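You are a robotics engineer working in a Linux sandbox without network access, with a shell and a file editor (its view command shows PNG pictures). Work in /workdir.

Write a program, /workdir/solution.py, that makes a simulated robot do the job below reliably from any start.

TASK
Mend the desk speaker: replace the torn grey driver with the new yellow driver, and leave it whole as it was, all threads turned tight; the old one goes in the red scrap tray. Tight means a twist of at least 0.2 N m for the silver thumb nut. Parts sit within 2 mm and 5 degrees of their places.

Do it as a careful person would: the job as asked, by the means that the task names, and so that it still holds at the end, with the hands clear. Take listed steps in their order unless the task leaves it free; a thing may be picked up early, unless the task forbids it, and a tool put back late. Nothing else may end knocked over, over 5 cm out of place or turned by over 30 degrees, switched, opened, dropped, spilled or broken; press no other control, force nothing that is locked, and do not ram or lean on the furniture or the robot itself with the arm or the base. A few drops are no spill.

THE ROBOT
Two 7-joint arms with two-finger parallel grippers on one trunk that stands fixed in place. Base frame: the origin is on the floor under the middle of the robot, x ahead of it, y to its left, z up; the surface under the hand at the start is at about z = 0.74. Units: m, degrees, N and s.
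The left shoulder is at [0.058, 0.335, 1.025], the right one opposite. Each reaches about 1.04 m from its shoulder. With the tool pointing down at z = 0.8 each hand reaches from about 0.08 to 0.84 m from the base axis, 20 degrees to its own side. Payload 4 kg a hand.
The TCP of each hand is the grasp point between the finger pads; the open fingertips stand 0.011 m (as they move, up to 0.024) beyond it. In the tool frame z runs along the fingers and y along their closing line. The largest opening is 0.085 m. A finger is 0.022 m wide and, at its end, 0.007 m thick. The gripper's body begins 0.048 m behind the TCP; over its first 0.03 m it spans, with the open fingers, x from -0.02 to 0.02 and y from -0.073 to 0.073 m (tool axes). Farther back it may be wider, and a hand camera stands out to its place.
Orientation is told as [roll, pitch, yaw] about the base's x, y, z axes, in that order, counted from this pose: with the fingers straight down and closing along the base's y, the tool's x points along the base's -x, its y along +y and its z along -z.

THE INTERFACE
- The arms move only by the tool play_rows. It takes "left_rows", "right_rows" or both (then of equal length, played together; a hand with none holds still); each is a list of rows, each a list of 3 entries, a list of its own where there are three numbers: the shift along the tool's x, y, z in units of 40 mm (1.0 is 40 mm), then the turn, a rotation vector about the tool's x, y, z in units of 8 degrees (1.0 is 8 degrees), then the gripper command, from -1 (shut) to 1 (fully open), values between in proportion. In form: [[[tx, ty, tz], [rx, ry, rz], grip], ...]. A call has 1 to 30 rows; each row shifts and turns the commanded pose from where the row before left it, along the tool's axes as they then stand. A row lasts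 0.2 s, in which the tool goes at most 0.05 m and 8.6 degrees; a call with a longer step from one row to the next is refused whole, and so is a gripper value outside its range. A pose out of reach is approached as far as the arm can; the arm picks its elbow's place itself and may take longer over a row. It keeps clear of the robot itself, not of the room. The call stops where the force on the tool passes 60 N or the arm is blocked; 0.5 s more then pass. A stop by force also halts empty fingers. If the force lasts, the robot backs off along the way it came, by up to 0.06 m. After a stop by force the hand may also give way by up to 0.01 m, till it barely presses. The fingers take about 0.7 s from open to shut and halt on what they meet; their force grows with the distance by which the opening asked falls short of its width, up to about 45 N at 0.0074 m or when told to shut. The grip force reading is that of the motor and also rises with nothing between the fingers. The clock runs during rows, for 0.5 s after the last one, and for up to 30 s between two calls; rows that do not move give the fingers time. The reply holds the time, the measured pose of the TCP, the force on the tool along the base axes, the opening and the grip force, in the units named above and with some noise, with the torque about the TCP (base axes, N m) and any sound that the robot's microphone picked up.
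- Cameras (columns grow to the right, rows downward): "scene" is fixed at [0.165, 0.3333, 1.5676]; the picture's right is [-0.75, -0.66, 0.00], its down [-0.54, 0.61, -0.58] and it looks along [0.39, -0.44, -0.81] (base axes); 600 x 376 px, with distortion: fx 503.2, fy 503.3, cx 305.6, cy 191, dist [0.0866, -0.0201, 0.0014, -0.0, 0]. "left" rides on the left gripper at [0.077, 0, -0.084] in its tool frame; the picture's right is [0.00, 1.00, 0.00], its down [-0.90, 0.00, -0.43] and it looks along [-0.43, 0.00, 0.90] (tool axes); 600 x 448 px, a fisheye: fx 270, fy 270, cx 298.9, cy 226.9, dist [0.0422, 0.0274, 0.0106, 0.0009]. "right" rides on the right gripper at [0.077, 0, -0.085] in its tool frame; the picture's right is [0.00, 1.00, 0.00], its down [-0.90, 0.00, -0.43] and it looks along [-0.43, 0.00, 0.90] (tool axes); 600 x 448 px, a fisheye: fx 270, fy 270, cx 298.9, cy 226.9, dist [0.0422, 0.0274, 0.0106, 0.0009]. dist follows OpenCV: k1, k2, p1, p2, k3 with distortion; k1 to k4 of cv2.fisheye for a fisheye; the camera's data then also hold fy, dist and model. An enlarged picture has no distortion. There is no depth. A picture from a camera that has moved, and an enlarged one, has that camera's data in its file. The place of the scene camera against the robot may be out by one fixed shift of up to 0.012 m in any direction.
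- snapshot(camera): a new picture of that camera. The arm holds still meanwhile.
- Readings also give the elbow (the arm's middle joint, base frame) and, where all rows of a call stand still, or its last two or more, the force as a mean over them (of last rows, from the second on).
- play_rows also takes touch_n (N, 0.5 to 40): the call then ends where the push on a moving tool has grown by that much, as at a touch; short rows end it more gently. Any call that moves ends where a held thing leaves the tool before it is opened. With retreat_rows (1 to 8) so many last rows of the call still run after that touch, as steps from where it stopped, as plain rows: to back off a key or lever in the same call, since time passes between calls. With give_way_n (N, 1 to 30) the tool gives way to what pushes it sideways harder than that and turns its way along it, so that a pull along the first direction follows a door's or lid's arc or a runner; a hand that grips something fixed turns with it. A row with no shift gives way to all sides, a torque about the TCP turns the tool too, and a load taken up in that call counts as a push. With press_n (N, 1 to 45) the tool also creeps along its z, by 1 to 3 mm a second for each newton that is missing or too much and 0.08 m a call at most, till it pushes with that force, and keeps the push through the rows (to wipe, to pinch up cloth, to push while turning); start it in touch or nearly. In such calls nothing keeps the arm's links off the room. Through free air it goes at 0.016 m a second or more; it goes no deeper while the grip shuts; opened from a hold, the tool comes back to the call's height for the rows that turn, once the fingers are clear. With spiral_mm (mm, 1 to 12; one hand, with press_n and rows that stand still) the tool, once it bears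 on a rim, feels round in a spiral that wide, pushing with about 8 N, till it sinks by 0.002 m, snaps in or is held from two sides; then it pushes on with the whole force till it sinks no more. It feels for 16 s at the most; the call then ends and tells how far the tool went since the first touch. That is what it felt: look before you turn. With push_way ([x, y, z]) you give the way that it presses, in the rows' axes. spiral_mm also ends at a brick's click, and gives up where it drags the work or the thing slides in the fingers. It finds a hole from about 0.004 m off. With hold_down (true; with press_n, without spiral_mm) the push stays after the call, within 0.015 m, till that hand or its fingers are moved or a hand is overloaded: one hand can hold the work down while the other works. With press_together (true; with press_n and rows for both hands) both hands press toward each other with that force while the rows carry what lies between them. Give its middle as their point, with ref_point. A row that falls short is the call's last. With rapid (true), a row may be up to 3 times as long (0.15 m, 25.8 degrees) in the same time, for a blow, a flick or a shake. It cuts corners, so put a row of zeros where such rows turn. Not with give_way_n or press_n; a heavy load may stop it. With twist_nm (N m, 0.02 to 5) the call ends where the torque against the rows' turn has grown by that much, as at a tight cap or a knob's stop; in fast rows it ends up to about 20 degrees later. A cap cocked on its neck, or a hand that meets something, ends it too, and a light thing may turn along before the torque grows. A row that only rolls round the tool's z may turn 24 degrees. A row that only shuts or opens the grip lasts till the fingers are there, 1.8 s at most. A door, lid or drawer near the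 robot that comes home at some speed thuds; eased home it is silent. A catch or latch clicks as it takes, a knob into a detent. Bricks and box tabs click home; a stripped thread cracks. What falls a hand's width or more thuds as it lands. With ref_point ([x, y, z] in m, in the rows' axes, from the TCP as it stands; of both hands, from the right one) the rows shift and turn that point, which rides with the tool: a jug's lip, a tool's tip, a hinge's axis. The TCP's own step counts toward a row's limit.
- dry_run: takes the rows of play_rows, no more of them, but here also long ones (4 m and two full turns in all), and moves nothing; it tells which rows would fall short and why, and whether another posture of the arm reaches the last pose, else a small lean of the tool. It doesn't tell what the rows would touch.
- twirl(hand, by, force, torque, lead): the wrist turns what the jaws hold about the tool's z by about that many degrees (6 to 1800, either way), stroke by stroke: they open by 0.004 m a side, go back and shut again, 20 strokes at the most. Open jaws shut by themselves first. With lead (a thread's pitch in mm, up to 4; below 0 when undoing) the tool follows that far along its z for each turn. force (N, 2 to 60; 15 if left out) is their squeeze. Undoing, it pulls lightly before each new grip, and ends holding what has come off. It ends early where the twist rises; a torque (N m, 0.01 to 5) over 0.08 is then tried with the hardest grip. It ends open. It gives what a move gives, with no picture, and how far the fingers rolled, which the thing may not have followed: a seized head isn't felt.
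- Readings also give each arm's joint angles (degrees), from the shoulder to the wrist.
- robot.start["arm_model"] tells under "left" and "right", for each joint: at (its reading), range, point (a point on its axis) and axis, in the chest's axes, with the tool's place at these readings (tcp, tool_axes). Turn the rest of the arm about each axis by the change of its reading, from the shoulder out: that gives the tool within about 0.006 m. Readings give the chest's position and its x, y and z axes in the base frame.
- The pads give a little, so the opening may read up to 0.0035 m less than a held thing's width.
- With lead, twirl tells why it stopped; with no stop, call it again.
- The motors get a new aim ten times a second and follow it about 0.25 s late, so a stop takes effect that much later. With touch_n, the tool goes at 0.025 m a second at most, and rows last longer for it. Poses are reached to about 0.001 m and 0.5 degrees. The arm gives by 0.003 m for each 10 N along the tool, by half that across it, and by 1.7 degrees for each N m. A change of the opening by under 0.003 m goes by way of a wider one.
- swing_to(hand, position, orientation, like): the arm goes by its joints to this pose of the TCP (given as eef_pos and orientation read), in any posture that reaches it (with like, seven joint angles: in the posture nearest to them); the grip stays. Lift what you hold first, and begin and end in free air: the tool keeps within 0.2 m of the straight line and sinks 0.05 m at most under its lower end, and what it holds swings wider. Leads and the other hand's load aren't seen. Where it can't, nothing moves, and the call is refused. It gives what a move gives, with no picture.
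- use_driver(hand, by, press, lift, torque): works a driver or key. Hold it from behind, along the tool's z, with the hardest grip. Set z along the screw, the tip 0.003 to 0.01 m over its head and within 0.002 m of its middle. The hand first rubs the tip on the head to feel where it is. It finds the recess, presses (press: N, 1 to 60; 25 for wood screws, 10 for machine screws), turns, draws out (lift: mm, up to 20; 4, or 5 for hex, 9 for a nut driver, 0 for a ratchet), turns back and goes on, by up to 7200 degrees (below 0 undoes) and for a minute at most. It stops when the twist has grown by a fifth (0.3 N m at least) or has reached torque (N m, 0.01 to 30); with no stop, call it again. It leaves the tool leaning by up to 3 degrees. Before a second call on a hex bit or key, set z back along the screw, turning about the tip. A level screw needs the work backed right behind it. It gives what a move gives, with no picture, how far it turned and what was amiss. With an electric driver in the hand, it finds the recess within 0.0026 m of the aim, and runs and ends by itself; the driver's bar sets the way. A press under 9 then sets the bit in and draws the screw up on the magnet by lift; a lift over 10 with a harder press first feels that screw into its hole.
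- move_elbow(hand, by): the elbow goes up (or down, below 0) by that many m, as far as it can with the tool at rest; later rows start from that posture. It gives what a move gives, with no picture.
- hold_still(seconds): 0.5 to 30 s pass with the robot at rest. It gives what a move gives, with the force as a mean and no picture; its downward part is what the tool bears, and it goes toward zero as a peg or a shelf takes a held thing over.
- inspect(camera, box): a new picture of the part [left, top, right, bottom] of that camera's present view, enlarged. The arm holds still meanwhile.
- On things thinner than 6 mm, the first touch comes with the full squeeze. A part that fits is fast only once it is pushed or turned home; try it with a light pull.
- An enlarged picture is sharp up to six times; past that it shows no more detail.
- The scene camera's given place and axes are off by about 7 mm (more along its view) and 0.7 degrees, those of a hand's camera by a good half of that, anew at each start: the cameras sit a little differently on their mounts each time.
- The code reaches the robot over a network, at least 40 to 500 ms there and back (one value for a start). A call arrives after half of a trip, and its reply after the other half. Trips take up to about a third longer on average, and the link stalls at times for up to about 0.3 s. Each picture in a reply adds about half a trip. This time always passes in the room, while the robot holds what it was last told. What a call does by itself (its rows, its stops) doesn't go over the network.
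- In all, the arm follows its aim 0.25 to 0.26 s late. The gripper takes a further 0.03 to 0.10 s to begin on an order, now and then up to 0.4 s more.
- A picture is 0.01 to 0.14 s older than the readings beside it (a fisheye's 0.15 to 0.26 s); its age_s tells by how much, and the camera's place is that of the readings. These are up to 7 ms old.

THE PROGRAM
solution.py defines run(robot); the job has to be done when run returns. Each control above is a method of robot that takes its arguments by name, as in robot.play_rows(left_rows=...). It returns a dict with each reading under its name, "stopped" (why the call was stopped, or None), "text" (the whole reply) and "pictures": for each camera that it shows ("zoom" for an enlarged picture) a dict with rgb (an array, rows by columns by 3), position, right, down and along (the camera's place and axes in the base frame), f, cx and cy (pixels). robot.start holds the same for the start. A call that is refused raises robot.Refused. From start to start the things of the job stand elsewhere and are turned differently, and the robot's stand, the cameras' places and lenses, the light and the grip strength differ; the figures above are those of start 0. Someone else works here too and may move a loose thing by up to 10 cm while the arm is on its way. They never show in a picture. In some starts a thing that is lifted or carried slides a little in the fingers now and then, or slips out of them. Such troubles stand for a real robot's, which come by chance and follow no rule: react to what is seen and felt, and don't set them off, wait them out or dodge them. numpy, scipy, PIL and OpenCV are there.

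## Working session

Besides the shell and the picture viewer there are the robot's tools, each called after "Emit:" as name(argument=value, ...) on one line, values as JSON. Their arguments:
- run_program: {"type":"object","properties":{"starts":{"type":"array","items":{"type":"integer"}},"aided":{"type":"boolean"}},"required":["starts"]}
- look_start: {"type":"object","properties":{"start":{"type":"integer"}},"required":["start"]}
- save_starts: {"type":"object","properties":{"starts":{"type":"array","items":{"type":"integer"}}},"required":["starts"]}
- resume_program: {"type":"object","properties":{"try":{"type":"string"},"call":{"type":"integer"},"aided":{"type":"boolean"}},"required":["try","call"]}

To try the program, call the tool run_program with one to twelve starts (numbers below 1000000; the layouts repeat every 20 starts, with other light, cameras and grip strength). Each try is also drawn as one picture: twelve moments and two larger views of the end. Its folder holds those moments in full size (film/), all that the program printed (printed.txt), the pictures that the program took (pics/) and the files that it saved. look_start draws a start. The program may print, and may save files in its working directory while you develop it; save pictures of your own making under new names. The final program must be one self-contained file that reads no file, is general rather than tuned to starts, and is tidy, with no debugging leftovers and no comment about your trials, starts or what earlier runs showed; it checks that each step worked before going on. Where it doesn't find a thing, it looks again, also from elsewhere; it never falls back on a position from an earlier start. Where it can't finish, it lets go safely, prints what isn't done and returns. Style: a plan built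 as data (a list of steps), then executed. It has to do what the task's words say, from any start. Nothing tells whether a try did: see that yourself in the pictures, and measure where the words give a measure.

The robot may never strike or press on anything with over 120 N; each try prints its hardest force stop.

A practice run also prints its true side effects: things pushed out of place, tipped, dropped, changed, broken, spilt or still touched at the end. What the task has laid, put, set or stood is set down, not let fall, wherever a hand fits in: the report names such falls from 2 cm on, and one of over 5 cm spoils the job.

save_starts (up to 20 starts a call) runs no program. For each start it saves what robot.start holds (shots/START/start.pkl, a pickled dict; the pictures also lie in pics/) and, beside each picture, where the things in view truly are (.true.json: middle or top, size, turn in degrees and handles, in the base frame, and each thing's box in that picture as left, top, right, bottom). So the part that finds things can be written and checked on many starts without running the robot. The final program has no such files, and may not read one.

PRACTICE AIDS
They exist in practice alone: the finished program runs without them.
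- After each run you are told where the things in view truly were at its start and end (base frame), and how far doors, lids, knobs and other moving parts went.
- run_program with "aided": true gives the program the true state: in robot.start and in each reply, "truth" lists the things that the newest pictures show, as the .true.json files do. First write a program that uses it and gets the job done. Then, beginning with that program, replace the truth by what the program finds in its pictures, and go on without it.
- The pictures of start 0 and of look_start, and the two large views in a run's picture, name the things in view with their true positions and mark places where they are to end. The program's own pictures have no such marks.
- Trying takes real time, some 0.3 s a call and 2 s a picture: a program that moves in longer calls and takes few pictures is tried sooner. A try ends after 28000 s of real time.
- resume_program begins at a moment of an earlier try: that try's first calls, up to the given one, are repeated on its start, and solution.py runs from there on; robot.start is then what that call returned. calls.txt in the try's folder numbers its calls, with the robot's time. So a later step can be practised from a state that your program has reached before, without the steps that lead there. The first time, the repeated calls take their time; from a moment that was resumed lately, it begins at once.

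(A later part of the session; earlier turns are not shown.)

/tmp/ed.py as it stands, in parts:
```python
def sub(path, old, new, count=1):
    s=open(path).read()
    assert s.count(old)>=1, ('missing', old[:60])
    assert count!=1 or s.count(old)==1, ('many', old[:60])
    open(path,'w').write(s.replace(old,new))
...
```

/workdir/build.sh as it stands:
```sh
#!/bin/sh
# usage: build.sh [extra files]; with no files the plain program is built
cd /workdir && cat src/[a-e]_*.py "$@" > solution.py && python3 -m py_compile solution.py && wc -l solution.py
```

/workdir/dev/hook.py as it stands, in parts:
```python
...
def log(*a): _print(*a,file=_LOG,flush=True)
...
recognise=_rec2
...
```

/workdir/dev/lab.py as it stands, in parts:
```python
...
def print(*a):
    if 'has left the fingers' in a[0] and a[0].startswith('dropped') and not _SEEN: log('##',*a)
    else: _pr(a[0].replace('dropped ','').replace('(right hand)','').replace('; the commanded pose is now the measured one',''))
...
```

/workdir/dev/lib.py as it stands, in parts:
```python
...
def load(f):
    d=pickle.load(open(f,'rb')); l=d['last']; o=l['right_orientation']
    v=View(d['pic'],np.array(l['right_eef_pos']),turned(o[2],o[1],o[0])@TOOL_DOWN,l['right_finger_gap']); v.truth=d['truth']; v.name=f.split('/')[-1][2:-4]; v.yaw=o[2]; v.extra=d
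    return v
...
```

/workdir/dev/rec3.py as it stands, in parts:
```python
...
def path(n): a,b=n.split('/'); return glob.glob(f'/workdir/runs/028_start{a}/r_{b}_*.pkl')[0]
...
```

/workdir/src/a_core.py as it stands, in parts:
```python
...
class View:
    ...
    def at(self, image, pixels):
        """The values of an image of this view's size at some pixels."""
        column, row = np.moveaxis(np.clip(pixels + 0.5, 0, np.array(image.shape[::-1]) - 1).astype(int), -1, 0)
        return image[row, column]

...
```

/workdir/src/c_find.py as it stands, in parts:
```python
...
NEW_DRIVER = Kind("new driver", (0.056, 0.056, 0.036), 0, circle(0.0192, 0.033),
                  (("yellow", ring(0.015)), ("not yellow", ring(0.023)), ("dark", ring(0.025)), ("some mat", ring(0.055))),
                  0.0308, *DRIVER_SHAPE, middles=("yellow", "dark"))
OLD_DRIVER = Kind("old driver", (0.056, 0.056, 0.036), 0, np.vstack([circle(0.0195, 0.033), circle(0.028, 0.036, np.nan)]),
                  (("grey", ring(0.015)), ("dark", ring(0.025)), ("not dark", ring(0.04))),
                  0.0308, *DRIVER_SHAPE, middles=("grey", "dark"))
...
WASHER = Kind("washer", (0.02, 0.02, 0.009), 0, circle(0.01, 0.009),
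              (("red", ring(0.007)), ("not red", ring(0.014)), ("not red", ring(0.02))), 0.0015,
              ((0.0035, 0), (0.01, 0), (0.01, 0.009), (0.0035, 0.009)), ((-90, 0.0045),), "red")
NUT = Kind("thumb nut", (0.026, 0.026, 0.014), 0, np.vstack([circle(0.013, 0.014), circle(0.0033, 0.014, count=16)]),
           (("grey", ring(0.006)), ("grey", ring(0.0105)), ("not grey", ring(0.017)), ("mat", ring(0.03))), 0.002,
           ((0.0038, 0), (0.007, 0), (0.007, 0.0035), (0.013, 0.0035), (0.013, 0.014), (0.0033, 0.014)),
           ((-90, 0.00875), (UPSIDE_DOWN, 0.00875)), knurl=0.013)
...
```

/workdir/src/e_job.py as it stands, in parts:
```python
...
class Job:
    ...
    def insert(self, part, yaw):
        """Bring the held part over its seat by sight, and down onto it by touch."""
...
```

```bash
cd /workdir && cat dev/ed.py dev/hook.py dev/lab.py dev/exp041.py dev/exp040.py dev/show.sh dev/smoke.py; grep -n "def recognise" -A32 bak/src_036/c_find.py; grep -n "def at" -A6 bak/src_036/a_core.py
```

```text
def sub(path, old, new, count=1):
    s=open(path).read()
    assert s.count(old)>=1, ('missing', old[:60])
    assert count!=1 or s.count(old)==1, ('many', old[:60])
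    open(path,'w').write(s.replace(old,new))
def between(path, a, b, new):
    s=open(path).read(); i=s.index(a); j=s.index(b,i+len(a)) if b else len(s)
    open(path,'w').write(s[:i]+new+s[j:])
A,B,C,D,E=['/workdir/src/'+n for n in ('a_core.py','b_hand.py','c_find.py','d_bench.py','e_job.py')]


# ---- development hook
import pickle, sys, time as _time
np.set_printoptions(precision=4, suppress=True, linewidth=190)
_N=[0]; _TRUTH=[[]]; _LOG=open('log.txt','w'); _T0=_time.time(); _print=print; _SIM=[0]
def log(*a): _print(*a,file=_LOG,flush=True)
def print(*a): _print('%.0f'%_SIM[0],*a); log('##',*a)
class Spy:
    def __init__(s,r): s._r=r; s.start=r.start; s.Refused=r.Refused; _TRUTH[0]=r.start.get('truth',[])
    def __getattr__(s,k):
        f=getattr(s._r,k)
        def g(**kw):
            _N[0]+=1; r=f(**kw); _SIM[0]=r.get('time',_SIM[0])
            if r.get('truth'): _TRUTH[0]=r['truth']
            return r
        return g
def _who(skip=('move','look','circuit','_view2','_play2','_fit2','view','play','_search2','_rec2')):
    f=sys._getframe(1)
    while f.f_code.co_name in skip: f=f.f_back
    return f.f_code.co_name
_play=Hand.play
def _play2(s,rows,trust=0.3,tag=None,**o):
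    aim,axes=s.aim.copy(),s.axes.copy(); out=_play(s,rows,trust,**o); l=s.reply
    log('%3d %-10s %6.1f'%(_N[0],(tag or _who())[:10],l['time']),s.position,'y%.0f'%s.yaw,'e',np.round((s.position-aim)*1e3,1),np.round(Rotation.from_matrix(s.tool@axes.T).as_rotvec(degrees=True),1),'F',s.read('ft_force'),'T',s.read('wrist_torque')[2],'g',s.gap,s.read('grasp_force'),'j7',s.read('joint angles')[6],'el',s.read('elbow')[1],'STOP '+out.split(':',1)[-1][:60] if out else '',l.get('sound') or '')
    tail=l['text'][l['text'].find('chest axes'):].split('\n')[1:]
    tail=[t for t in tail if t.strip() and 'so far' not in t and not t.startswith('stopped') and 'picture' not in t]
    if tail: log('      >',' | '.join(tail)[:300])
    return out
Hand.play=_play2
_view=Hand.view
def _view2(s,box=None,tag=None):
    v=_view(s,box); tag='%03d_%s'%(_N[0],tag or _who()); v.name=tag; v.truth=_TRUTH[0]; j=_JOB[0]
    pickle.dump(dict(pic=v.data,truth=_TRUTH[0],last={k:x for k,x in s.reply.items() if k!='pictures'},mount=j and j.mount,cabinet=j and j.cabinet,held=j and j.held and (j.held.name,j.held_pose()),step=_STEP[0]),open('z_%s.pkl'%tag,'wb'))
    log('      view',tag,'lens',np.round((np.array(v.data['position'])-v.position)*1e3,1))
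    return v
Hand.view=_view2
_JOB=[None]; _STEP=['']
_NAMES={'cabinet':'cabinet','scrap tray':'red scrap','new driver':'yellow driver','old driver':'grey driver','clamp plate':'clamp','grille':'grille','washer':'rubber washer','thumb nut':'silver thumb'}
def true_of(name,near=None):
    c=[t for t in _TRUTH[0] if name in t['name'] and 'centre' in t]
    if near is not None: c.sort(key=lambda t:np.linalg.norm(np.array(t['centre'][:2])-near[:2]))
    return c[0] if c else None
_fit=fit
def _fit2(views,outline,pose,*a,**k):
    p,m,s=_fit(views,outline,pose,*a,**k)
    if _who()=='recognise': return p,m,s
    kind=[x for x in (CABINET,TRAY,NEW_DRIVER,OLD_DRIVER,PLATE,GRILLE,WASHER,NUT) if x.outline is outline]; kind=kind[0].name if kind else '?'
    t=true_of(_NAMES.get(kind,'?'),p)
    log('      fit',getattr(views[-1],'name',''),kind,p,'moved',np.round((p-pose)[:3]*1e3,1),'share %.2f'%s,*(('err',np.round((p[:2]-t['centre'][:2])*1e3,1),'z',t['foot_top_z'][0],'yaw',t['yaw'],'tilt',t['tilt']) if t else ()),*(('mount',m) if len(views)>2 else ()))
    return p,m,s
fit=_fit2
_search=search
def _search2(view,mount,kind,*a,**k):
    f=_search(view,mount,kind,*a,**k); log('      search',kind.name,[(np.round(p[:2],3).tolist(),round(float(s),2)) for p,s in f]); return f
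search=_search2
_rec=recognise
def _rec2(view,mount,kind,places):
    t0=_time.time(); s,p=_rec(view,mount,kind,places); t=true_of(_NAMES[kind.name],places.mean(0) if p is None else p)
    pickle.dump(dict(kind=kind.name,places=places.astype(np.float32)),open('r_%s.pkl'%view.name,'wb'))
    near=t and abs(np.array(t['centre'][:2])-places.mean(0)[:2]).max()<np.ptp(places[:,:2],axis=0).max()/2
    log('      RECOG',view.name,kind.name,'%.2f'%s,p if s>.4 else '',*(('TRUE',t['centre'],t['yaw'],t['tilt']) if near else ()),'%.1fs'%(_time.time()-t0))
    return s,p
recognise=_rec2
_strays=Bench.strays
def _strays2(s,view,mount,boxes,c):
    f=_strays(s,view,mount,boxes,c); pickle.dump(dict(boxes=boxes,bench=(s.mat,s.bare,s.ever_bare)),open('b_%s.pkl'%view.name,'wb')); log('      strays',[np.round(p[:2],3).tolist() for p in f]); return f
Bench.strays=_strays2
if 'Job' in globals():
    _init=Job.__init__
    def _init2(s,robot): _init(s,Spy(robot)); _JOB[0]=s
    Job.__init__=_init2
    _perform=perform
    def perform(job,*step):
        _STEP[0]=describe(*step); log('==',_STEP[0],'sim %.0f real %.0f'%(_SIM[0],_time.time()-_T0)); ok=_perform(job,*step)
        pickle.dump({k:v for k,v in dict(mount=job.mount,cabinet=job.cabinet,tray=job.tray,parts={n:(p.fitted,p.pose,p.laid,p.raised) for n,p in job.parts.items()},bench=(job.bench.mat,job.bench.bare,job.bench.ever_bare),call=_N[0]).items()},open('s_%03d.pkl'%_N[0],'wb'))
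        return ok


def fling(job,part,rng):
    h=job.hand; seat=job.seat(part)
    job.travel(seat,CRUISE+part.drop,job.crosswise())
    while True:
        way=heading(rng.uniform(0,360)); end=seat[:2]+0.17*way
        if .3<end[0]<.58 and apart(end,SHOULDER)>.3: break
    yaw=np.clip(h.yaw+rng.uniform(-70,70),bearing(end)-340,bearing(end)-170)
    rows=h.line(end,yaw=yaw,step=rng.uniform(.02,.04))
    k=int(rng.uniform(0,.5)*len(rows)); h.opening=part.width+0.02; g=h.wait()[0][2]
    rows=[[r[0],r[1],r[2] if i<k else g] for i,r in enumerate(rows)][:k+4]
    h.play(rows,tag='fling'); h.follow(1.0); h.play(h.wait(1,0)+h.wait(6),tag='fling')
def by_wall(job,part,rng):
    h=job.hand
    while True:
        side=rng.choice([-1,1]); xy=job.on_cabinet(rng.uniform(-.06,.04),0)[:2]+side*(0.055+rng.uniform(.3,.65)*part.width)*heading(job.cabinet[5]+90)
        if .3<xy[0]<.58 and apart(xy,SHOULDER)>.3: break
    job.travel(xy,CRUISE+part.drop,job.crosswise()+rng.uniform(-12,12))
    h.play(h.wait(1,part.width+.02)+h.wait(3),tag='fling'); h.play(h.wait(1,0)+h.wait(4),tag='fling')
def on_mat(job,part,rng):
    h=job.hand; ok=job.bench.bare&job.bench.mat
    free=job.bench.points[ok&(ndimage.distance_transform_edt(ok)>8)][:,:2]; d=np.linalg.norm(free-SHOULDER,axis=1)
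    free=free[(d<.6)&(d>.34)&(free[:,0]<.5)&(free[:,0]>.34)&(np.linalg.norm(free-job.cabinet[:2],axis=1)<.27)]
    xy=free[rng.integers(len(free))]; d=heading(rng.uniform(0,360))*0.008
    job.travel(xy-d,CRUISE+part.drop,bearing(xy)-270)
    h.move(h.line(tilt=rng.choice([-20,0,0,20]))); h.opening=part.width+0.02
    h.play(h.line(xy+d,step=0.008)+h.wait(2)); h.play(h.wait(1,0)+h.wait(8))
def rel(job,t):
    if not t: return None
    c=np.array(t['centre']); l=(c[:2]-job.cabinet[:2])@turned(job.cabinet[5])[:2,:2]
    return '(%.0f,%.0f,%.0f t%d y%.0f)'%(l[0]*1e3,l[1]*1e3,(c[2]-TABLE)*1e3,t['tilt'],nearest(t['yaw']-job.cabinet[5],0,180))
def lab(job,name,drops,rng):
    part=job.parts[name]
    for drop in drops:
        state=[0]
        def dropped(job,part):
            if not state[0]: job.fetch(part); state[0]=1; drop(job,part,rng); job.check_held()
        t=_SIM[0]; ok=perform(job,dropped,name)
        job.travel(job.hand.aim,CRUISE+.05,job.hand.yaw); job.look()
        tr=true_of(_NAMES[part.kind.name],job.seat(part) if part.pose is None else part.pose)
        _print('LAB',name,'ok' if ok else 'FAILED','%.0fs'%(_SIM[0]-t),' '.join(_SEEN),'=> tilt',tr and tr['tilt'],'off %.0f'%(1e3*apart(tr['centre'],part.pose)) if tr else ''); _SEEN.clear()
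        if not ok: raise SystemExit
_pr=print
def print(*a):
    if 'has left the fingers' in a[0] and a[0].startswith('dropped') and not _SEEN: log('##',*a)
    else: _pr(a[0].replace('dropped ','').replace('(right hand)','').replace('; the commanded pose is now the measured one',''))
_SEEN=[]; _hunt=Job.hunt
def _hunt2(s,part):
    n=_N[0]
    try: p=_hunt(s,part)
    except Trouble: _SEEN.append('| %d unseen %s'%(n,rel(s,true_of(_NAMES[part.kind.name],part.pose)))); raise
    t=true_of(_NAMES[part.kind.name],p)
    _SEEN.append('| %d %s p%d e%.0f'%(n,rel(s,t),p[4],1e3*apart(p,t['centre']) if t else -1)); log('      FOUND',p,t and (t['centre'],t['tilt']),'calls',_N[0]-n)
    pickle.dump(dict(pose=p,name=part.name,cabinet=s.cabinet,tray=s.tray,parts={k:(p.fitted,p.pose,p.laid,p.lost) for k,p in s.parts.items()},bench=(s.bench.mat,s.bench.bare,s.bench.ever_bare),first=n),open('h_%03d.pkl'%_N[0],'wb'))
    return p
Job.hunt=_hunt2
_way=Job.best_way
def _way2(s,ways):
    w,room=_way(s,ways); _SEEN.append('%s r%.0f'%(w and '%s%d/%d>%d'%('' if w.width else 'D',w.tilt,w.cant,w.leaving),room*1e3)); log('      WAY',w,room); return w,room
Job.best_way=_way2
_locate=locate
def locate(*a):
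    t0=_time.time(); s,p=_locate(*a); log('      LOCATE %.2f'%s,p,'%.1fs'%(_time.time()-t0)); return s,p
def begin(robot):
    job=Job(robot); return job,np.random.default_rng(int(abs(robot.start['right_eef_pos'][1])*1e4))
_sunk=bars_sunk
def bars_sunk(view,mount,pose):
    s=_sunk(view,mount,pose); t=true_of('grille'); d=(view.eye(mount)-pose[:3])@turned(pose[5]); _SEEN.append('sunk%d/%s'%(s,t and t['tilt'])); return s
ATTEMPTS=5
def run(robot):
    job,rng=begin(robot)
    def do(*ix):
        for i in ix:
            if not perform(job,*PLAN[i]): raise SystemExit
    try:
        do(0,1,2,3)
        lab(job,'inner nut',[fling,by_wall,fling],rng)
        do(4)
        lab(job,'outer washer',[fling,by_wall,fling],rng)
        do(5,7,8)
        lab(job,'old driver',[fling],rng)
        do(9)
        lab(job,'new driver',[fling,by_wall],rng)
    except SystemExit: pass
    job.withdraw()
ATTEMPTS=5
def run(robot):
    job,rng=begin(robot)
    for step in PLAN[:7]:
        if not perform(job,*step): return
    try:
        lab(job,'grille',[fling,by_wall,fling,fling,by_wall],rng)
        lab(job,'clamp plate',[fling,by_wall,fling,fling,by_wall],rng)
    except SystemExit: pass
    job.withdraw()
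#!/bin/sh
awk -v a=$2 -v b=$3 '{ if ($1 ~ /^[0-9]+$/) n=$1; if (n>=a && n<=b) print }' /workdir/runs/$1/log.txt | grep -v "view \|search\|fit .* scrap" | cut -c1-${4:-200}
# runs the recovery code against a stand-in robot with recorded pictures, to catch plain errors
from lib import *
exec(compile(open('/workdir/src/e_job.py').read(),'e_job','exec'))
R='/workdir/runs/028_start17/'
S=pickle.load(open(sorted(glob.glob(R+'s_*.pkl'))[3],'rb'))
wide=load(glob.glob(R+'z_028_*')[0]); zoom=load(glob.glob(R+'z_030_*')[0])
class Fake:
    class Refused(Exception): pass
    start=wide.extra['last']
job=Job(Fake()); job.mount,job.cabinet,job.tray=S['mount'],S['cabinet'],S['tray']; job.bench.mat,job.bench.bare,job.bench.ever_bare=S['bench']
def view(s,box=None):
    if box is not None: print('box',box)
    return copy(wide if box is None else zoom)
def play(s,rows,trust=0,**o):
    s.reply=dict(s.reply); s.reply['right_eef_pos']=s.aim; s.reply['right_finger_gap']=max(s.opening,0.055); return 'touch' if o.get('touch_n')==3 else None
Hand.view,Hand.play=view,play
job.parts['new driver'].pose=np.array([.52,-.348,TABLE,0,0,0]); p=job.parts[sys.argv[1]]; p.lost=True; p.fitted=False; p.pose=np.array([.374,-.196,TABLE,0,0,0])
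t=time.time()
try: print(job.hunt(p)); job.retrieve(p) if len(sys.argv)>2 else 0
except Trouble as e: print(e)
print(time.time()-t)
146:def recognise(view, mount, kind, places):
147-    """How well the edges and the colour of a part are seen that lies in any way on one of these places; and its pose.
148-
149-    The pose of a toppled part is that of the band where it is taken.
150-    """
151-    def at(image, points):
152-        column, row = np.clip(view.project(points, mount) + 0.5, 0, np.array(image.shape[::-1]) - 1).astype(int).T
153-        return image[row, column]
154-
155-    eye, middle = view.eye(mount), places.mean(0)
156-    blur = 0.0006 * view.data["f"] / np.linalg.norm(eye - middle)
157-    grain = ((blur * (cv2.Sobel(view.rgb, -1, 1, 0) + 1j * cv2.Sobel(view.rgb, -1, 0, 1))) ** 2).sum(2)
158-    grain = ndimage.gaussian_filter(grain / (abs(grain) + 200), blur)
159-    colours, found = hues(view, view.rgb), [(-np.inf, 0.0, None)]
160-    for pitch in (0, *dict(kind.lies)):
161-        lifted = places + (0, 0, section(kind, pitch)[2])
162-        for yaw in np.arange(0, 360, 6) if pitch % 180 else np.arange(0, kind.symmetry or 1, 1.5):
163-            edges, ways, faces = likeness(kind, pitch, yaw, eye - lifted.mean(0))
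164-            if not len(faces):
165-                continue
166-            colour = at(colours[kind.colour], faces[::len(faces) // 12 + 1] + lifted[:, None]).mean(0)
167-            if kind.middles and not pitch % 180:
168-                top = np.insert(ring(0.013), 2, kind.size[2] - 0.001, 1)
169-                colour *= at(colours[kind.middles[bool(pitch)]], top + places[:, None]).mean(0)
170-            likely = colour > 0.7
171-            if likely.any():
172-                along = (view.project(middle + edges + 1e-4 * ways, mount) - view.project(middle + edges, mount)) @ [1, -1j]
173-                scores = -((along / abs(along)) ** 2 @ at(grain, edges + lifted[likely, None])).real * colour[likely] / len(edges)
174-                pose = np.array([*lifted[likely][scores.argmax()], 0, pitch, yaw])
175-                found.append((len(edges) * (scores.max() - 0.35), scores.max(), pose))
176-    return max(found, key=lambda match: match[0])[1:]
```

```bash
cd /workdir && python3 - <<'EOF'
import sys; sys.path.insert(0,'dev')
from ed import *
sub(C,"faces[::len(faces) // 12 + 1] + lifted[:, None]).mean(0)","faces[::len(faces) // 12 + 1] + lifted[:, None]).mean(1)")
sub(C,"top + places[:, None]).mean(0)","top + places[:, None]).mean(1)")
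sub(C,"scores = -((along / abs(along)) ** 2 @ at(grain, edges + lifted[likely, None])).real * colour[likely] / len(edges)",
 "support = -(at(grain, edges + lifted[likely, None]) * (along / abs(along)) ** 2).real.mean(1)\n                scores = support * colour[likely]")
EOF
cat dev/lib.py; cd dev; ls ../runs | tail -20; for p in "inner nut" "outer washer" "old driver"; do timeout 500 python3 smoke.py "$p" 1 2>&1 | tail -4; done
```

```text
import sys,os,json,glob,pickle,time
for f in sorted(glob.glob('/workdir/src/[a-d]_*.py')): exec(compile(open(f).read(),f,'exec'))
np.set_printoptions(precision=4, suppress=True, linewidth=170)
def load(f):
    d=pickle.load(open(f,'rb')); l=d['last']; o=l['right_orientation']
    v=View(d['pic'],np.array(l['right_eef_pos']),turned(o[2],o[1],o[0])@TOOL_DOWN,l['right_finger_gap']); v.truth=d['truth']; v.name=f.split('/')[-1][2:-4]; v.yaw=o[2]; v.extra=d
    return v
def truth(v,name,near=None):
    c=[t for t in v.truth if name in t['name'] and 'centre' in t]
    if near is not None: c.sort(key=lambda t:np.linalg.norm(np.array(t['centre'][:2])-near[:2]))
    return c[0] if c else None
def draw(v,outline,pose,mount,K=2,im=None):
    if im is None:
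        im=cv2.resize(v.data['rgb'],None,fx=K,fy=K,interpolation=cv2.INTER_CUBIC); cv2.putText(im,v.name,(4,24),0,0.9,(0,255,0),2)
    e=find_edges(v,outline,pose,mount,0.001)
    if e:
        uv=v.project(placed(e[0],pose),mount)
        for a,b,n,s in zip(uv,e[1],e[2],e[3]):
            ok=s and abs((a-b)@n)<1.2
            cv2.circle(im,tuple(np.round(((a+.5)*K-.5)*8).astype(int)),12,(0,255,0) if ok else (255,0,255),-1,cv2.LINE_AA,3)
    return im
def sheet(ims,cols=3,W=600,out='/tmp/m.png'):
    ims=[cv2.resize(i,(W,int(W*i.shape[0]/i.shape[1])),interpolation=cv2.INTER_AREA) for i in ims]
    H=max(i.shape[0] for i in ims); ims=[np.pad(i,((0,H-i.shape[0]),(0,0),(0,0))) for i in ims]
    while len(ims)%cols: ims.append(ims[0]*0)
    cv2.imwrite(out,np.vstack([np.hstack(ims[i:i+cols]) for i in range(0,len(ims),cols)])[...,::-1])
def things(s):
    T={}
    for c in('right','left','scene'):
        for t in json.load(open(f'/workdir/shots/{s}/pics/000_{c}.true.json'))['things']: T.setdefault(t['name'],t)
    return T
def startview(s,side='right'):
    d=pickle.load(open(f'/workdir/shots/{s}/start.pkl','rb')); o=d[side+'_orientation']
    v=View(d['pictures'][side],np.array(d[side+'_eef_pos']),turned(o[2],o[1],o[0])@TOOL_DOWN,d[side+'_finger_gap']); v.name=str(s); v.truth=list(things(s).values()); return v
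STARTS=list(range(20))+list(range(100,120))
037_start2
037_start3
037_start4
037_start5
037_start6
037_start7
037_start9
038_start0
038_start1
038_start5
039_start2
040_start11
040_start12
040_start3
040_start4
040_start7
041_start13
041_start14
041_start6
041_start9
box [260, 117, 397, 251]
box [201, 48, 346, 203]
the inner nut can't be found
42.948899269104004
box [265, 121, 391, 246]
box [206, 53, 341, 205]
the outer washer can't be found
10.471051454544067
box [173, 19, 375, 234]
box [287, 206, 370, 289]
the old driver doesn't get back onto the mat
69.89852714538574
```

```bash
cd /workdir/dev && cat > t_rec.py <<'EOF'
from lib import *
fs=sorted(glob.glob('/workdir/runs/03[0-5]_*/r_*.pkl'))
print(len(fs))
K={k.name:k for k in (NUT,WASHER,OLD_DRIVER,NEW_DRIVER)}
n=0
for f in fs[::max(1,len(fs)//25)]:
    r=pickle.load(open(f,'rb'))
    if r['kind'] not in K: continue
    v=load(f.replace('/r_','/z_'))
    s,p=recognise(v,v.extra['mount'],K[r['kind']],r['places'].astype(float))
    line=[l for l in open(os.path.dirname(f)+'/log.txt') if 'RECOG '+v.name in l]
    print('%.2f'%s,p,'|',line[0].strip()[:130] if line else '')
EOF
timeout 550 python3 t_rec.py
```

```text
710
0.34 [  0.4997  -0.1611   0.7675   0.     -68.6     78.    ] | RECOG 026_examine new driver 0.34  0.5sTraceback (most recent call last):
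  File "/workdir/dev/t_rec.py", line 9, in <module>
    v=load(f.replace('/r_','/z_'))
  File "/workdir/dev/lib.py", line 5, in load
    d=pickle.load(open(f,'rb')); l=d['last']; o=l['right_orientation']
                  ~~~~^^^^^^^^
FileNotFoundError: [Errno 2] No such file or directory: '/workdir/runs/030_start0/z_088_examine.pkl'
```

```bash
cd /workdir/dev && sed -i "s/^fs=.*/fs=[f for f in sorted(glob.glob('\/workdir\/runs\/03[0-5]_*\/r_*.pkl')) if os.path.exists(f.replace('\/r_','\/z_'))]/" t_rec.py && timeout 550 python3 t_rec.py; df -h /workdir | tail -1; cd .. && ./build.sh dev/hook.py dev/lab.py dev/exp041.py
```

```text
594
0.34 [  0.4997  -0.1611   0.7675   0.     -68.6     78.    ] | RECOG 026_examine new driver 0.34  0.5s
0.00 None | RECOG 073_examine new driver 0.00  0.2s
0.85 [ 0.4455 -0.0537  0.74    0.      0.      0.    ] | RECOG 066_examine new driver 0.85 [ 0.4455 -0.0537  0.74    0.      0.      0.    ] TRUE [0.445, -0.055, 0.758] 100.0 0 0.4s
0.78 [  0.4287  -0.139    0.7675   0.     -68.6    114.    ] | RECOG 125_examine new driver 0.78 [  0.4287  -0.139    0.7675   0.     -68.6    114.    ] TRUE [0.424, -0.126, 0.763] -124.0 69 0.
0.62 [ 0.4594 -0.2433  0.81    0.      0.      0.    ] | RECOG 232_examine thumb nut 0.62 [ 0.4594 -0.2433  0.81    0.      0.      0.    ] 1.0s
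0.16 [  0.3023  -0.3704   0.753    0.     -90.     144.    ] | RECOG 290_examine thumb nut 0.16  0.4s
0.52 [  0.3461  -0.1247   0.7675   0.     -68.6    282.    ] | RECOG 040_examine new driver 0.52 [  0.3461  -0.1247   0.7675   0.     -68.6    282.    ] 0.3s
0.34 [  0.6056  -0.265    0.753    0.     -90.       6.    ] | RECOG 137_examine thumb nut 0.34  0.8s
0.57 [ 0.4216 -0.2754  0.81    0.      0.      0.    ] | RECOG 164_examine thumb nut 0.57 [ 0.4216 -0.2754  0.81    0.      0.      0.    ] 1.6s
0.29 [  0.3271  -0.1358   0.753    0.     -90.     282.    ] | RECOG 200_examine thumb nut 0.29  0.3s
0.49 [  0.3699  -0.223    0.8375   0.     -68.6    240.    ] | RECOG 174_examine new driver 0.69 [   0.4029   -0.166     0.84      0.     -180.        0.    ] 2.2s
0.86 [ 0.4005 -0.1746  0.81    0.      0.      0.    ] | RECOG 203_examine new driver 0.86 [ 0.4005 -0.1746  0.81    0.      0.      0.    ] TRUE [0.407, -0.168, 0.8] -16.0 0 0.5s
0.51 [  0.5788  -0.0254   0.7675   0.     -68.6    354.    ] | RECOG 240_examine new driver 0.51 [  0.5788  -0.0254   0.7675   0.     -68.6    354.    ] 0.8s
0.82 [ 0.4069 -0.1687  0.782   0.      0.      0.    ] | RECOG 267_examine new driver 0.82 [ 0.4069 -0.1687  0.782   0.      0.      0.    ] TRUE [0.407, -0.168, 0.8] -16.0 0 2.4s
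0.69 [ 0.4069 -0.1687  0.782   0.      0.      0.    ] | RECOG 296_examine new driver 0.70 [   0.4134   -0.171     0.84      0.     -180.        0.    ] TRUE [0.407, -0.168, 0.8] -16.0 0 
0.37 [  0.6866  -0.4218   0.753    0.     -90.       0.    ] | RECOG 415_examine thumb nut 0.37  1.1s
0.67 [  0.4442  -0.1402   0.8375   0.     -68.6     90.    ] | RECOG 183_examine new driver 0.67 [  0.4442  -0.1402   0.8375   0.     -68.6     90.    ] 2.7s
0.79 [ 0.4396 -0.1343  0.81    0.      0.      0.    ] | RECOG 210_examine new driver 0.79 [ 0.4396 -0.1343  0.81    0.      0.      0.    ] TRUE [0.45, -0.122, 0.819] -139.0 42 2.5s
0.08 [  0.4748  -0.4035   0.7675   0.     -68.6    264.    ] | RECOG 253_examine new driver 0.08  0.9s
0.19 [  0.5023   0.1335   0.7715   0.     -68.6    288.    ] | RECOG 280_examine new driver 0.19  0.7s
0.78 [ 0.4368 -0.1374  0.81    0.      0.      0.    ] | RECOG 307_examine new driver 0.78 [ 0.4368 -0.1374  0.81    0.      0.      0.    ] 2.4s
0.48 [  0.386   -0.4629   0.7675   0.     -68.6    162.    ] | RECOG 350_examine new driver 0.48 [  0.386   -0.4629   0.7675   0.     -68.6    162.    ] 1.3s
0.36 [  0.5755   0.0543   0.7675   0.     -68.6      6.    ] | RECOG 377_examine new driver 0.36  0.7s
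0.44 [  0.5282   0.1451   0.7715   0.     -68.6    246.    ] | RECOG 404_examine new driver 0.71 [   0.5162    0.1391    0.774     0.     -180.        0.    ] 0.5s
0.40 [  0.5386   0.1476   0.7715   0.     -68.6     54.    ] | RECOG 431_examine new driver 0.70 [   0.5221    0.1281    0.774     0.     -180.        0.    ] 0.7s
/dev/vda        252G  9.2G   72G  12% /
1832 solution.py
```

Emit:
run_program(starts=[6,9,13,14], aided=true)

```text
start 6: the program ran to its end; ended at 514 s after 444 calls; force stops 0; side effects: none; picture: runs/042_start6/film.png
truly, at the start (base frame, m): wooden speaker cabinet middle [0.45, -0.242, 0.796], turned -116.0 degrees; new yellow driver middle [0.474, -0.383, 0.758], turned -101.0 degrees; black clamp plate middle [0.461, -0.22, 0.82], turned -116.0 degrees; silver grille middle [0.461, -0.22, 0.826], turned -116.0 degrees; red rubber washer middle [0.481, -0.178, 0.835], turned -116.0 degrees; red rubber washer middle [0.44, -0.263, 0.835], turned -116.0 degrees; silver thumb nut middle [0.481, -0.178, 0.847], turned -116.0 degrees; silver thumb nut middle [0.44, -0.263, 0.847], turned -116.0 degrees; torn grey driver middle [0.461, -0.22, 0.8], turned -116.0 degrees; scrap top [0.462, -0.03, 0.744], turned -17.0 degrees; red scrap tray middle [0.462, -0.03, 0.755], turned -17.0 degrees; red silicone pad middle [0.325, 0.255, 0.744], turned 0.0 degrees; desk speaker leaflet middle [0.688, -0.155, 0.873], turned -93.0 degrees; press plate middle [0.495, 0.265, 0.757], turned -90.0 degrees
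truly, at the end (base frame, m): wooden speaker cabinet middle [0.45, -0.241, 0.796], turned -114.0 degrees; new yellow driver middle [0.474, -0.383, 0.758], turned -101.0 degrees; black clamp plate middle [0.46, -0.219, 0.82], turned -113.0 degrees; silver grille middle [0.46, -0.219, 0.827], turned -113.0 degrees; red rubber washer middle [0.479, -0.176, 0.835], turned -114.0 degrees; red rubber washer middle [0.442, -0.262, 0.836], turned -105.0 degrees; silver thumb nut middle [0.479, -0.176, 0.847], turned -114.0 degrees; silver thumb nut middle [0.429, -0.29, 0.818], turned -56.0 degrees; torn grey driver middle [0.46, -0.219, 0.8], turned -114.0 degrees; scrap top [0.462, -0.03, 0.744], turned -17.0 degrees; red scrap tray middle [0.462, -0.03, 0.755], turned -17.0 degrees; yellow buffer middle [0.342, 0.4, 0.746], turned -90.0 degrees; yellow buffer middle [0.342, 0.455, 0.746], turned -90.0 degrees; black thumb nut middle [0.282, 0.389, 0.747], turned -90.0 degrees; black thumb nut middle [0.282, 0.451, 0.747], turned -90.0 degrees; red silicone pad middle [0.325, 0.255, 0.744], turned 0.0 degrees
225 inner nut: the inner nut can't be found
317 inner nut: the inner nut can't be found
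411 inner nut: the inner nut can't be found
505 inner nut: the inner nut can't be found
LAB inner nut FAILED 375s | 66 unseen (54,-0,78 t10 y58) | 158 unseen (54,-0,78 t10 y58) | 252 unseen (54,-1,78 t10 y58) | 348 unseen (54,-1,78 t10 y58) => tilt 10 off 31

start 9: the program ran to its end; ended at 2659 s after 1804 calls; force stops 0; side effects: none; picture: runs/042_start9/film.png
truly, at the start (base frame, m): wooden speaker cabinet middle [0.391, -0.182, 0.796], turned -130.0 degrees; new yellow driver middle [0.46, -0.327, 0.758], turned -82.0 degrees; black clamp plate middle [0.407, -0.163, 0.82], turned -130.0 degrees; silver grille middle [0.407, -0.163, 0.826], turned -130.0 degrees; red rubber washer middle [0.437, -0.128, 0.835], turned -130.0 degrees; red rubber washer middle [0.376, -0.199, 0.835], turned -130.0 degrees; silver thumb nut middle [0.437, -0.127, 0.847], turned -130.0 degrees; silver thumb nut middle [0.376, -0.199, 0.847], turned -130.0 degrees; torn grey driver middle [0.407, -0.163, 0.8], turned -130.0 degrees; scrap top [0.445, 0.035, 0.744], turned 33.0 degrees; desk speaker leaflet middle [0.673, -0.222, 0.873], turned -94.0 degrees; red scrap tray middle [0.445, 0.035, 0.755], turned 33.0 degrees
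truly, at the end (base frame, m): wooden speaker cabinet middle [0.39, -0.182, 0.796], turned -128.0 degrees; new yellow driver middle [0.47, -0.291, 0.758], turned 151.0 degrees; black clamp plate middle [0.328, -0.409, 0.742], turned 150.0 degrees; silver grille middle [0.291, 0.051, 0.745], turned 100.0 degrees; red rubber washer middle [0.499, -0.22, 0.744], turned 41.0 degrees; red rubber washer middle [0.45, -0.44, 0.744], turned 140.0 degrees; silver thumb nut middle [0.259, -0.121, 0.747], turned -35.0 degrees; silver thumb nut middle [0.341, -0.329, 0.747], turned -157.0 degrees; torn grey driver middle [0.445, 0.035, 0.762], turned 117.0 degrees; scrap top [0.445, 0.035, 0.744], turned 33.0 degrees; desk speaker leaflet middle [0.674, -0.222, 0.873], turned -94.0 degrees; black thumb nut middle [0.282, 0.439, 0.747], turned -90.0 degrees; yellow buffer middle [0.342, 0.45, 0.746], turned -90.0 degrees; black thumb nut middle [0.282, 0.501, 0.747], turned -90.0 degrees; yellow buffer middle [0.342, 0.505, 0.746], turned -90.0 degrees; red silicone pad middle [0.325, 0.305, 0.744], turned 0.0 degrees
LAB inner nut ok 280s | 67 (-104,146,13 t90 y22) p-90 e2 24/0>24 r-0 | 155 (-12,-149,13 t90 y20) p-90 e2 0/0>50 r45 | 240 (-99,-148,7 t0 y74) p0 e1 0/0>0 r23 => tilt 0 off 1
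572 inner nut: the arm fell short
1293 inner nut: the arm fell short
LAB inner nut ok 1097s | 287 (30,-77,7 t180 y-81) p-180 e0 12/0>12 r8 | 351 (-59,-175,7 t180 y45) p-180 e1 -30/0>50 r17 | 377 (150,50,7 t180 y44) p-180 e1 0/0>0 r15 | 395 (7,-159,7 t180 y24) p-180 e1 -30/0>50 r17 | 415 (-171,-194,13 t90 y58) p-90 e2 0/0>0 r6 | 469 (-38,110,13 t90 y79) p-90 e3 0/0>0 r22 | 571 (148,54,13 t90 y39) p-90 e3 0/0>0 r16 | 665 (-41,109,13 t90 y79) p-90 e2 0/0>0 r13 | 767 (146,54,13 t90 y39) p-90 e3 0/0>0 r13 | 861 (-39,111,13 t90 y79) p-90 e2 0/0>50 r4 | 966 (144,53,13 t90 y88) p-90 e3 0/0>50 r25 | 1058 (-101,-191,7 t0 y71) p0 e2 0/0>0 r30 => tilt 0 off 1
LAB inner nut ok 67s | 1167 (15,97,7 t0 y18) p0 e1 0/0>0 r10 => tilt 0 off 1
LAB outer washer ok 57s | 1253 (-173,-25,4 t0 y-48) p0 e1 0/0>0 r1 => tilt 0 off 1
LAB outer washer ok 161s | 1285 (-69,-69,9 t90 y-66) p-90 e1 24/0>24 r-2 | 1338 (-111,-177,9 t90 y-81) p-90 e2 0/0>50 r32 | 1355 (-189,-215,4 t180 y-82) p0 e1 0/0>0 r18 => tilt 180 off 1
LAB outer washer ok 56s | 1387 (-183,-8,4 t180 y-27) p0 e1 0/0>0 r11 => tilt 179 off 1
LAB old driver ok 192s | 1450 (-25,-0,60 t0 y0) p-180 e126 -30/0>50 r16 | 1469 (-25,-0,60 t0 y0) p-68 e163 12/0>12 r14 | 1489 (-25,-0,60 t0 y0) p-68 e94 0/0>50 r8 | 1509 (-25,-0,60 t0 y0) p0 e304 0/0>0 r64 => tilt 0 off 139
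2393 new driver: the new driver can't be found
LAB new driver ok 209s | 1556 unseen (70,144,18 t0 y46) | 1678 (72,145,18 t0 y46) p0 e38 0/0>0 r17 => tilt 0 off 271
LAB new driver ok 187s | 1714 (108,247,18 t180 y35) p-180 e0 0/0>0 r24 | 1736 (-194,14,18 t180 y-5) p-180 e0 -30/0>50 r11 | 1759 (107,173,22 t69 y65) p-68 e13 0/0>50 r54 | 1781 (-15,-104,18 t0 y-80) p0 e0 0/0>0 r16 => tilt 0 off 0

start 13: the program crashed; ended at 1436 s after 927 calls; force stops 0; side effects: none; picture: runs/042_start13/film.png
truly, at the start (base frame, m): wooden speaker cabinet middle [0.438, -0.146, 0.796], turned -122.0 degrees; new yellow driver middle [0.465, -0.349, 0.758], turned -97.0 degrees; black clamp plate middle [0.45, -0.126, 0.82], turned -122.0 degrees; silver grille middle [0.45, -0.126, 0.826], turned -122.0 degrees; red rubber washer middle [0.475, -0.086, 0.835], turned -122.0 degrees; red rubber washer middle [0.426, -0.166, 0.835], turned -122.0 degrees; silver thumb nut middle [0.475, -0.086, 0.847], turned -122.0 degrees; silver thumb nut middle [0.426, -0.166, 0.847], turned -122.0 degrees; torn grey driver middle [0.45, -0.126, 0.8], turned -122.0 degrees; scrap top [0.51, 0.105, 0.744], turned -90.0 degrees; red scrap tray middle [0.51, 0.105, 0.755], turned -90.0 degrees; desk speaker leaflet middle [0.694, -0.126, 0.873], turned -89.0 degrees; press plate middle [0.495, 0.315, 0.757], turned -90.0 degrees; red silicone pad middle [0.325, 0.305, 0.744], turned 0.0 degrees
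truly, at the end (base frame, m): wooden speaker cabinet middle [0.437, -0.143, 0.796], turned -120.0 degrees; new yellow driver middle [0.465, -0.349, 0.758], turned -97.0 degrees; black clamp plate middle [0.449, -0.123, 0.82], turned -120.0 degrees; silver grille middle [0.449, -0.123, 0.826], turned -120.0 degrees; red rubber washer middle [0.4, -0.076, 0.749], turned -49.0 degrees; red rubber washer middle [0.425, -0.164, 0.835], turned -112.0 degrees; silver thumb nut middle [0.517, -0.219, 0.747], turned -85.0 degrees; silver thumb nut middle [0.341, -0.258, 0.747], turned -136.0 degrees; torn grey driver middle [0.448, -0.123, 0.8], turned -120.0 degrees; scrap top [0.525, 0.103, 0.744], turned -78.0 degrees; red scrap tray middle [0.525, 0.103, 0.755], turned -78.0 degrees; desk speaker leaflet middle [0.698, -0.125, 0.873], turned -88.0 degrees; press plate middle [0.495, 0.315, 0.757], turned -90.0 degrees; red silicone pad middle [0.325, 0.305, 0.744], turned 0.0 degrees; black thumb nut middle [0.282, 0.439, 0.747], turned -90.0 degrees; yellow buffer middle [0.342, 0.45, 0.746], turned -90.0 degrees
252 inner nut: the inner nut can't be found
LAB inner nut ok 456s | 65 unseen (19,45,82 t151 y49) | 156 (20,45,82 t151 y49) p-180 e2 -30/0>50 r7 | 251 (35,-118,7 t180 y14) p-180 e1 -30/0>50 r15 | 270 (-97,-118,13 t90 y31) p-90 e3 0/0>50 r19 | 309 (23,-133,7 t0 y69) p0 e1 0/0>0 r15 => tilt 0 off 2
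LAB inner nut ok 59s | 404 (18,-205,7 t0 y-23) p0 e1 0/0>0 r30 => tilt 0 off 2
LAB inner nut ok 144s | 436 (-25,13,98 t0 y-16) p0 e1 0/0>0 r23 => tilt 0 off 1
LAB outer washer ok 120s | 594 (-180,-269,9 t90 y50) p-90 e3 0/0>50 r70 | 641 (-95,-122,4 t180 y53) p0 e1 0/0>0 r15 => tilt 180 off 0
1097 outer washer: the fingers met something over the outer washer
LAB outer washer ok 160s | 671 (80,223,9 t90 y73) p-90 e2 0/0>50 r2 | 687 (80,223,9 t90 y73) p-90 e1 24/0>24 r-13 | 719 (-135,-103,9 t90 y-79) p-90 e1 0/0>50 r21 | 736 (-53,-135,4 t0 y83) p0 e1 0/0>0 r16 => tilt 0 off 0
1301 outer washer: the fingers haven't closed on the outer washer
1339 outer washer: the fingers haven't closed on the outer washer
1373 outer washer: the fingers haven't closed on the outer washer
1435 outer washer: the fingers haven't closed on the outer washer
Traceback (most recent call last):
  File "solution.py", line 1826, in run
    lab(job,'outer washer',[fling,by_wall,fling],rng)
    ~~~^^^^^^^^^^^^^^^^^^^^^^^^^^^^^^^^^^^^^^^^^^^^^^
  File "solution.py", line 1786, in lab
    job.travel(job.hand.aim,CRUISE+.05,job.hand.yaw); job.look()
    ~~~~~~~~~~^^^^^^^^^^^^^^^^^^^^^^^^^^^^^^^^^^^^^^
  File "solution.py", line 1008, in travel
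    hand.move(rows + hand.wait(3))
    ~~~~~~~~~^^^^^^^^^^^^^^^^^^^^^
  File "solution.py", line 319, in move
    raise Trouble(stop)
<run_path>.Trouble: stopped in row 3 (right hand): the held thing left the tool; the commanded pose is now the measured one

start 14: the program ran to its end; ended at 555 s after 461 calls; force stops 0; side effects: none; picture: runs/042_start14/film.png
truly, at the start (base frame, m): wooden speaker cabinet middle [0.403, -0.348, 0.796], turned -68.0 degrees; new yellow driver middle [0.453, -0.466, 0.758], turned -91.0 degrees; black clamp plate middle [0.394, -0.325, 0.82], turned -68.0 degrees; silver grille middle [0.394, -0.325, 0.826], turned -68.0 degrees; red rubber washer middle [0.377, -0.282, 0.835], turned -68.0 degrees; red rubber washer middle [0.412, -0.369, 0.835], turned -68.0 degrees; silver thumb nut middle [0.377, -0.282, 0.847], turned -68.0 degrees; silver thumb nut middle [0.412, -0.369, 0.847], turned -68.0 degrees; torn grey driver middle [0.394, -0.325, 0.8], turned -68.0 degrees; scrap top [0.419, -0.073, 0.744], turned 180.0 degrees; red scrap tray middle [0.419, -0.073, 0.755], turned 180.0 degrees; red silicone pad middle [0.325, 0.205, 0.744], turned 0.0 degrees; press plate middle [0.495, 0.215, 0.757], turned -90.0 degrees; desk speaker leaflet middle [0.646, -0.244, 0.873], turned -78.0 degrees
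truly, at the end (base frame, m): wooden speaker cabinet middle [0.401, -0.35, 0.796], turned -67.0 degrees; new yellow driver middle [0.454, -0.468, 0.758], turned -93.0 degrees; black clamp plate middle [0.392, -0.328, 0.82], turned -67.0 degrees; silver grille middle [0.392, -0.327, 0.827], turned -67.0 degrees; red rubber washer middle [0.374, -0.284, 0.835], turned -67.0 degrees; red rubber washer middle [0.411, -0.37, 0.836], turned -58.0 degrees; silver thumb nut middle [0.374, -0.284, 0.847], turned -67.0 degrees; silver thumb nut middle [0.561, -0.35, 0.75], turned -105.0 degrees; torn grey driver middle [0.392, -0.328, 0.8], turned -67.0 degrees; scrap top [0.419, -0.073, 0.744], turned 180.0 degrees; red scrap tray middle [0.419, -0.073, 0.755], turned 180.0 degrees; yellow buffer middle [0.342, 0.405, 0.746], turned -90.0 degrees; black thumb nut middle [0.282, 0.401, 0.747], turned -90.0 degrees; yellow buffer middle [0.342, 0.35, 0.746], turned -90.0 degrees; black thumb nut middle [0.282, 0.339, 0.747], turned -90.0 degrees; desk speaker leaflet middle [0.646, -0.244, 0.873], turned -78.0 degrees
234 inner nut: the inner nut can't be found
334 inner nut: the inner nut can't be found
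443 inner nut: the inner nut can't be found
545 inner nut: the inner nut can't be found
LAB inner nut FAILED 416s | 66 unseen (-71,-0,107 t0 y0) | 167 unseen (-71,-0,107 t0 y0) | 263 unseen (-71,-1,107 t0 y0) | 366 unseen (-71,-0,107 t0 y0) => tilt 0 off 94
```

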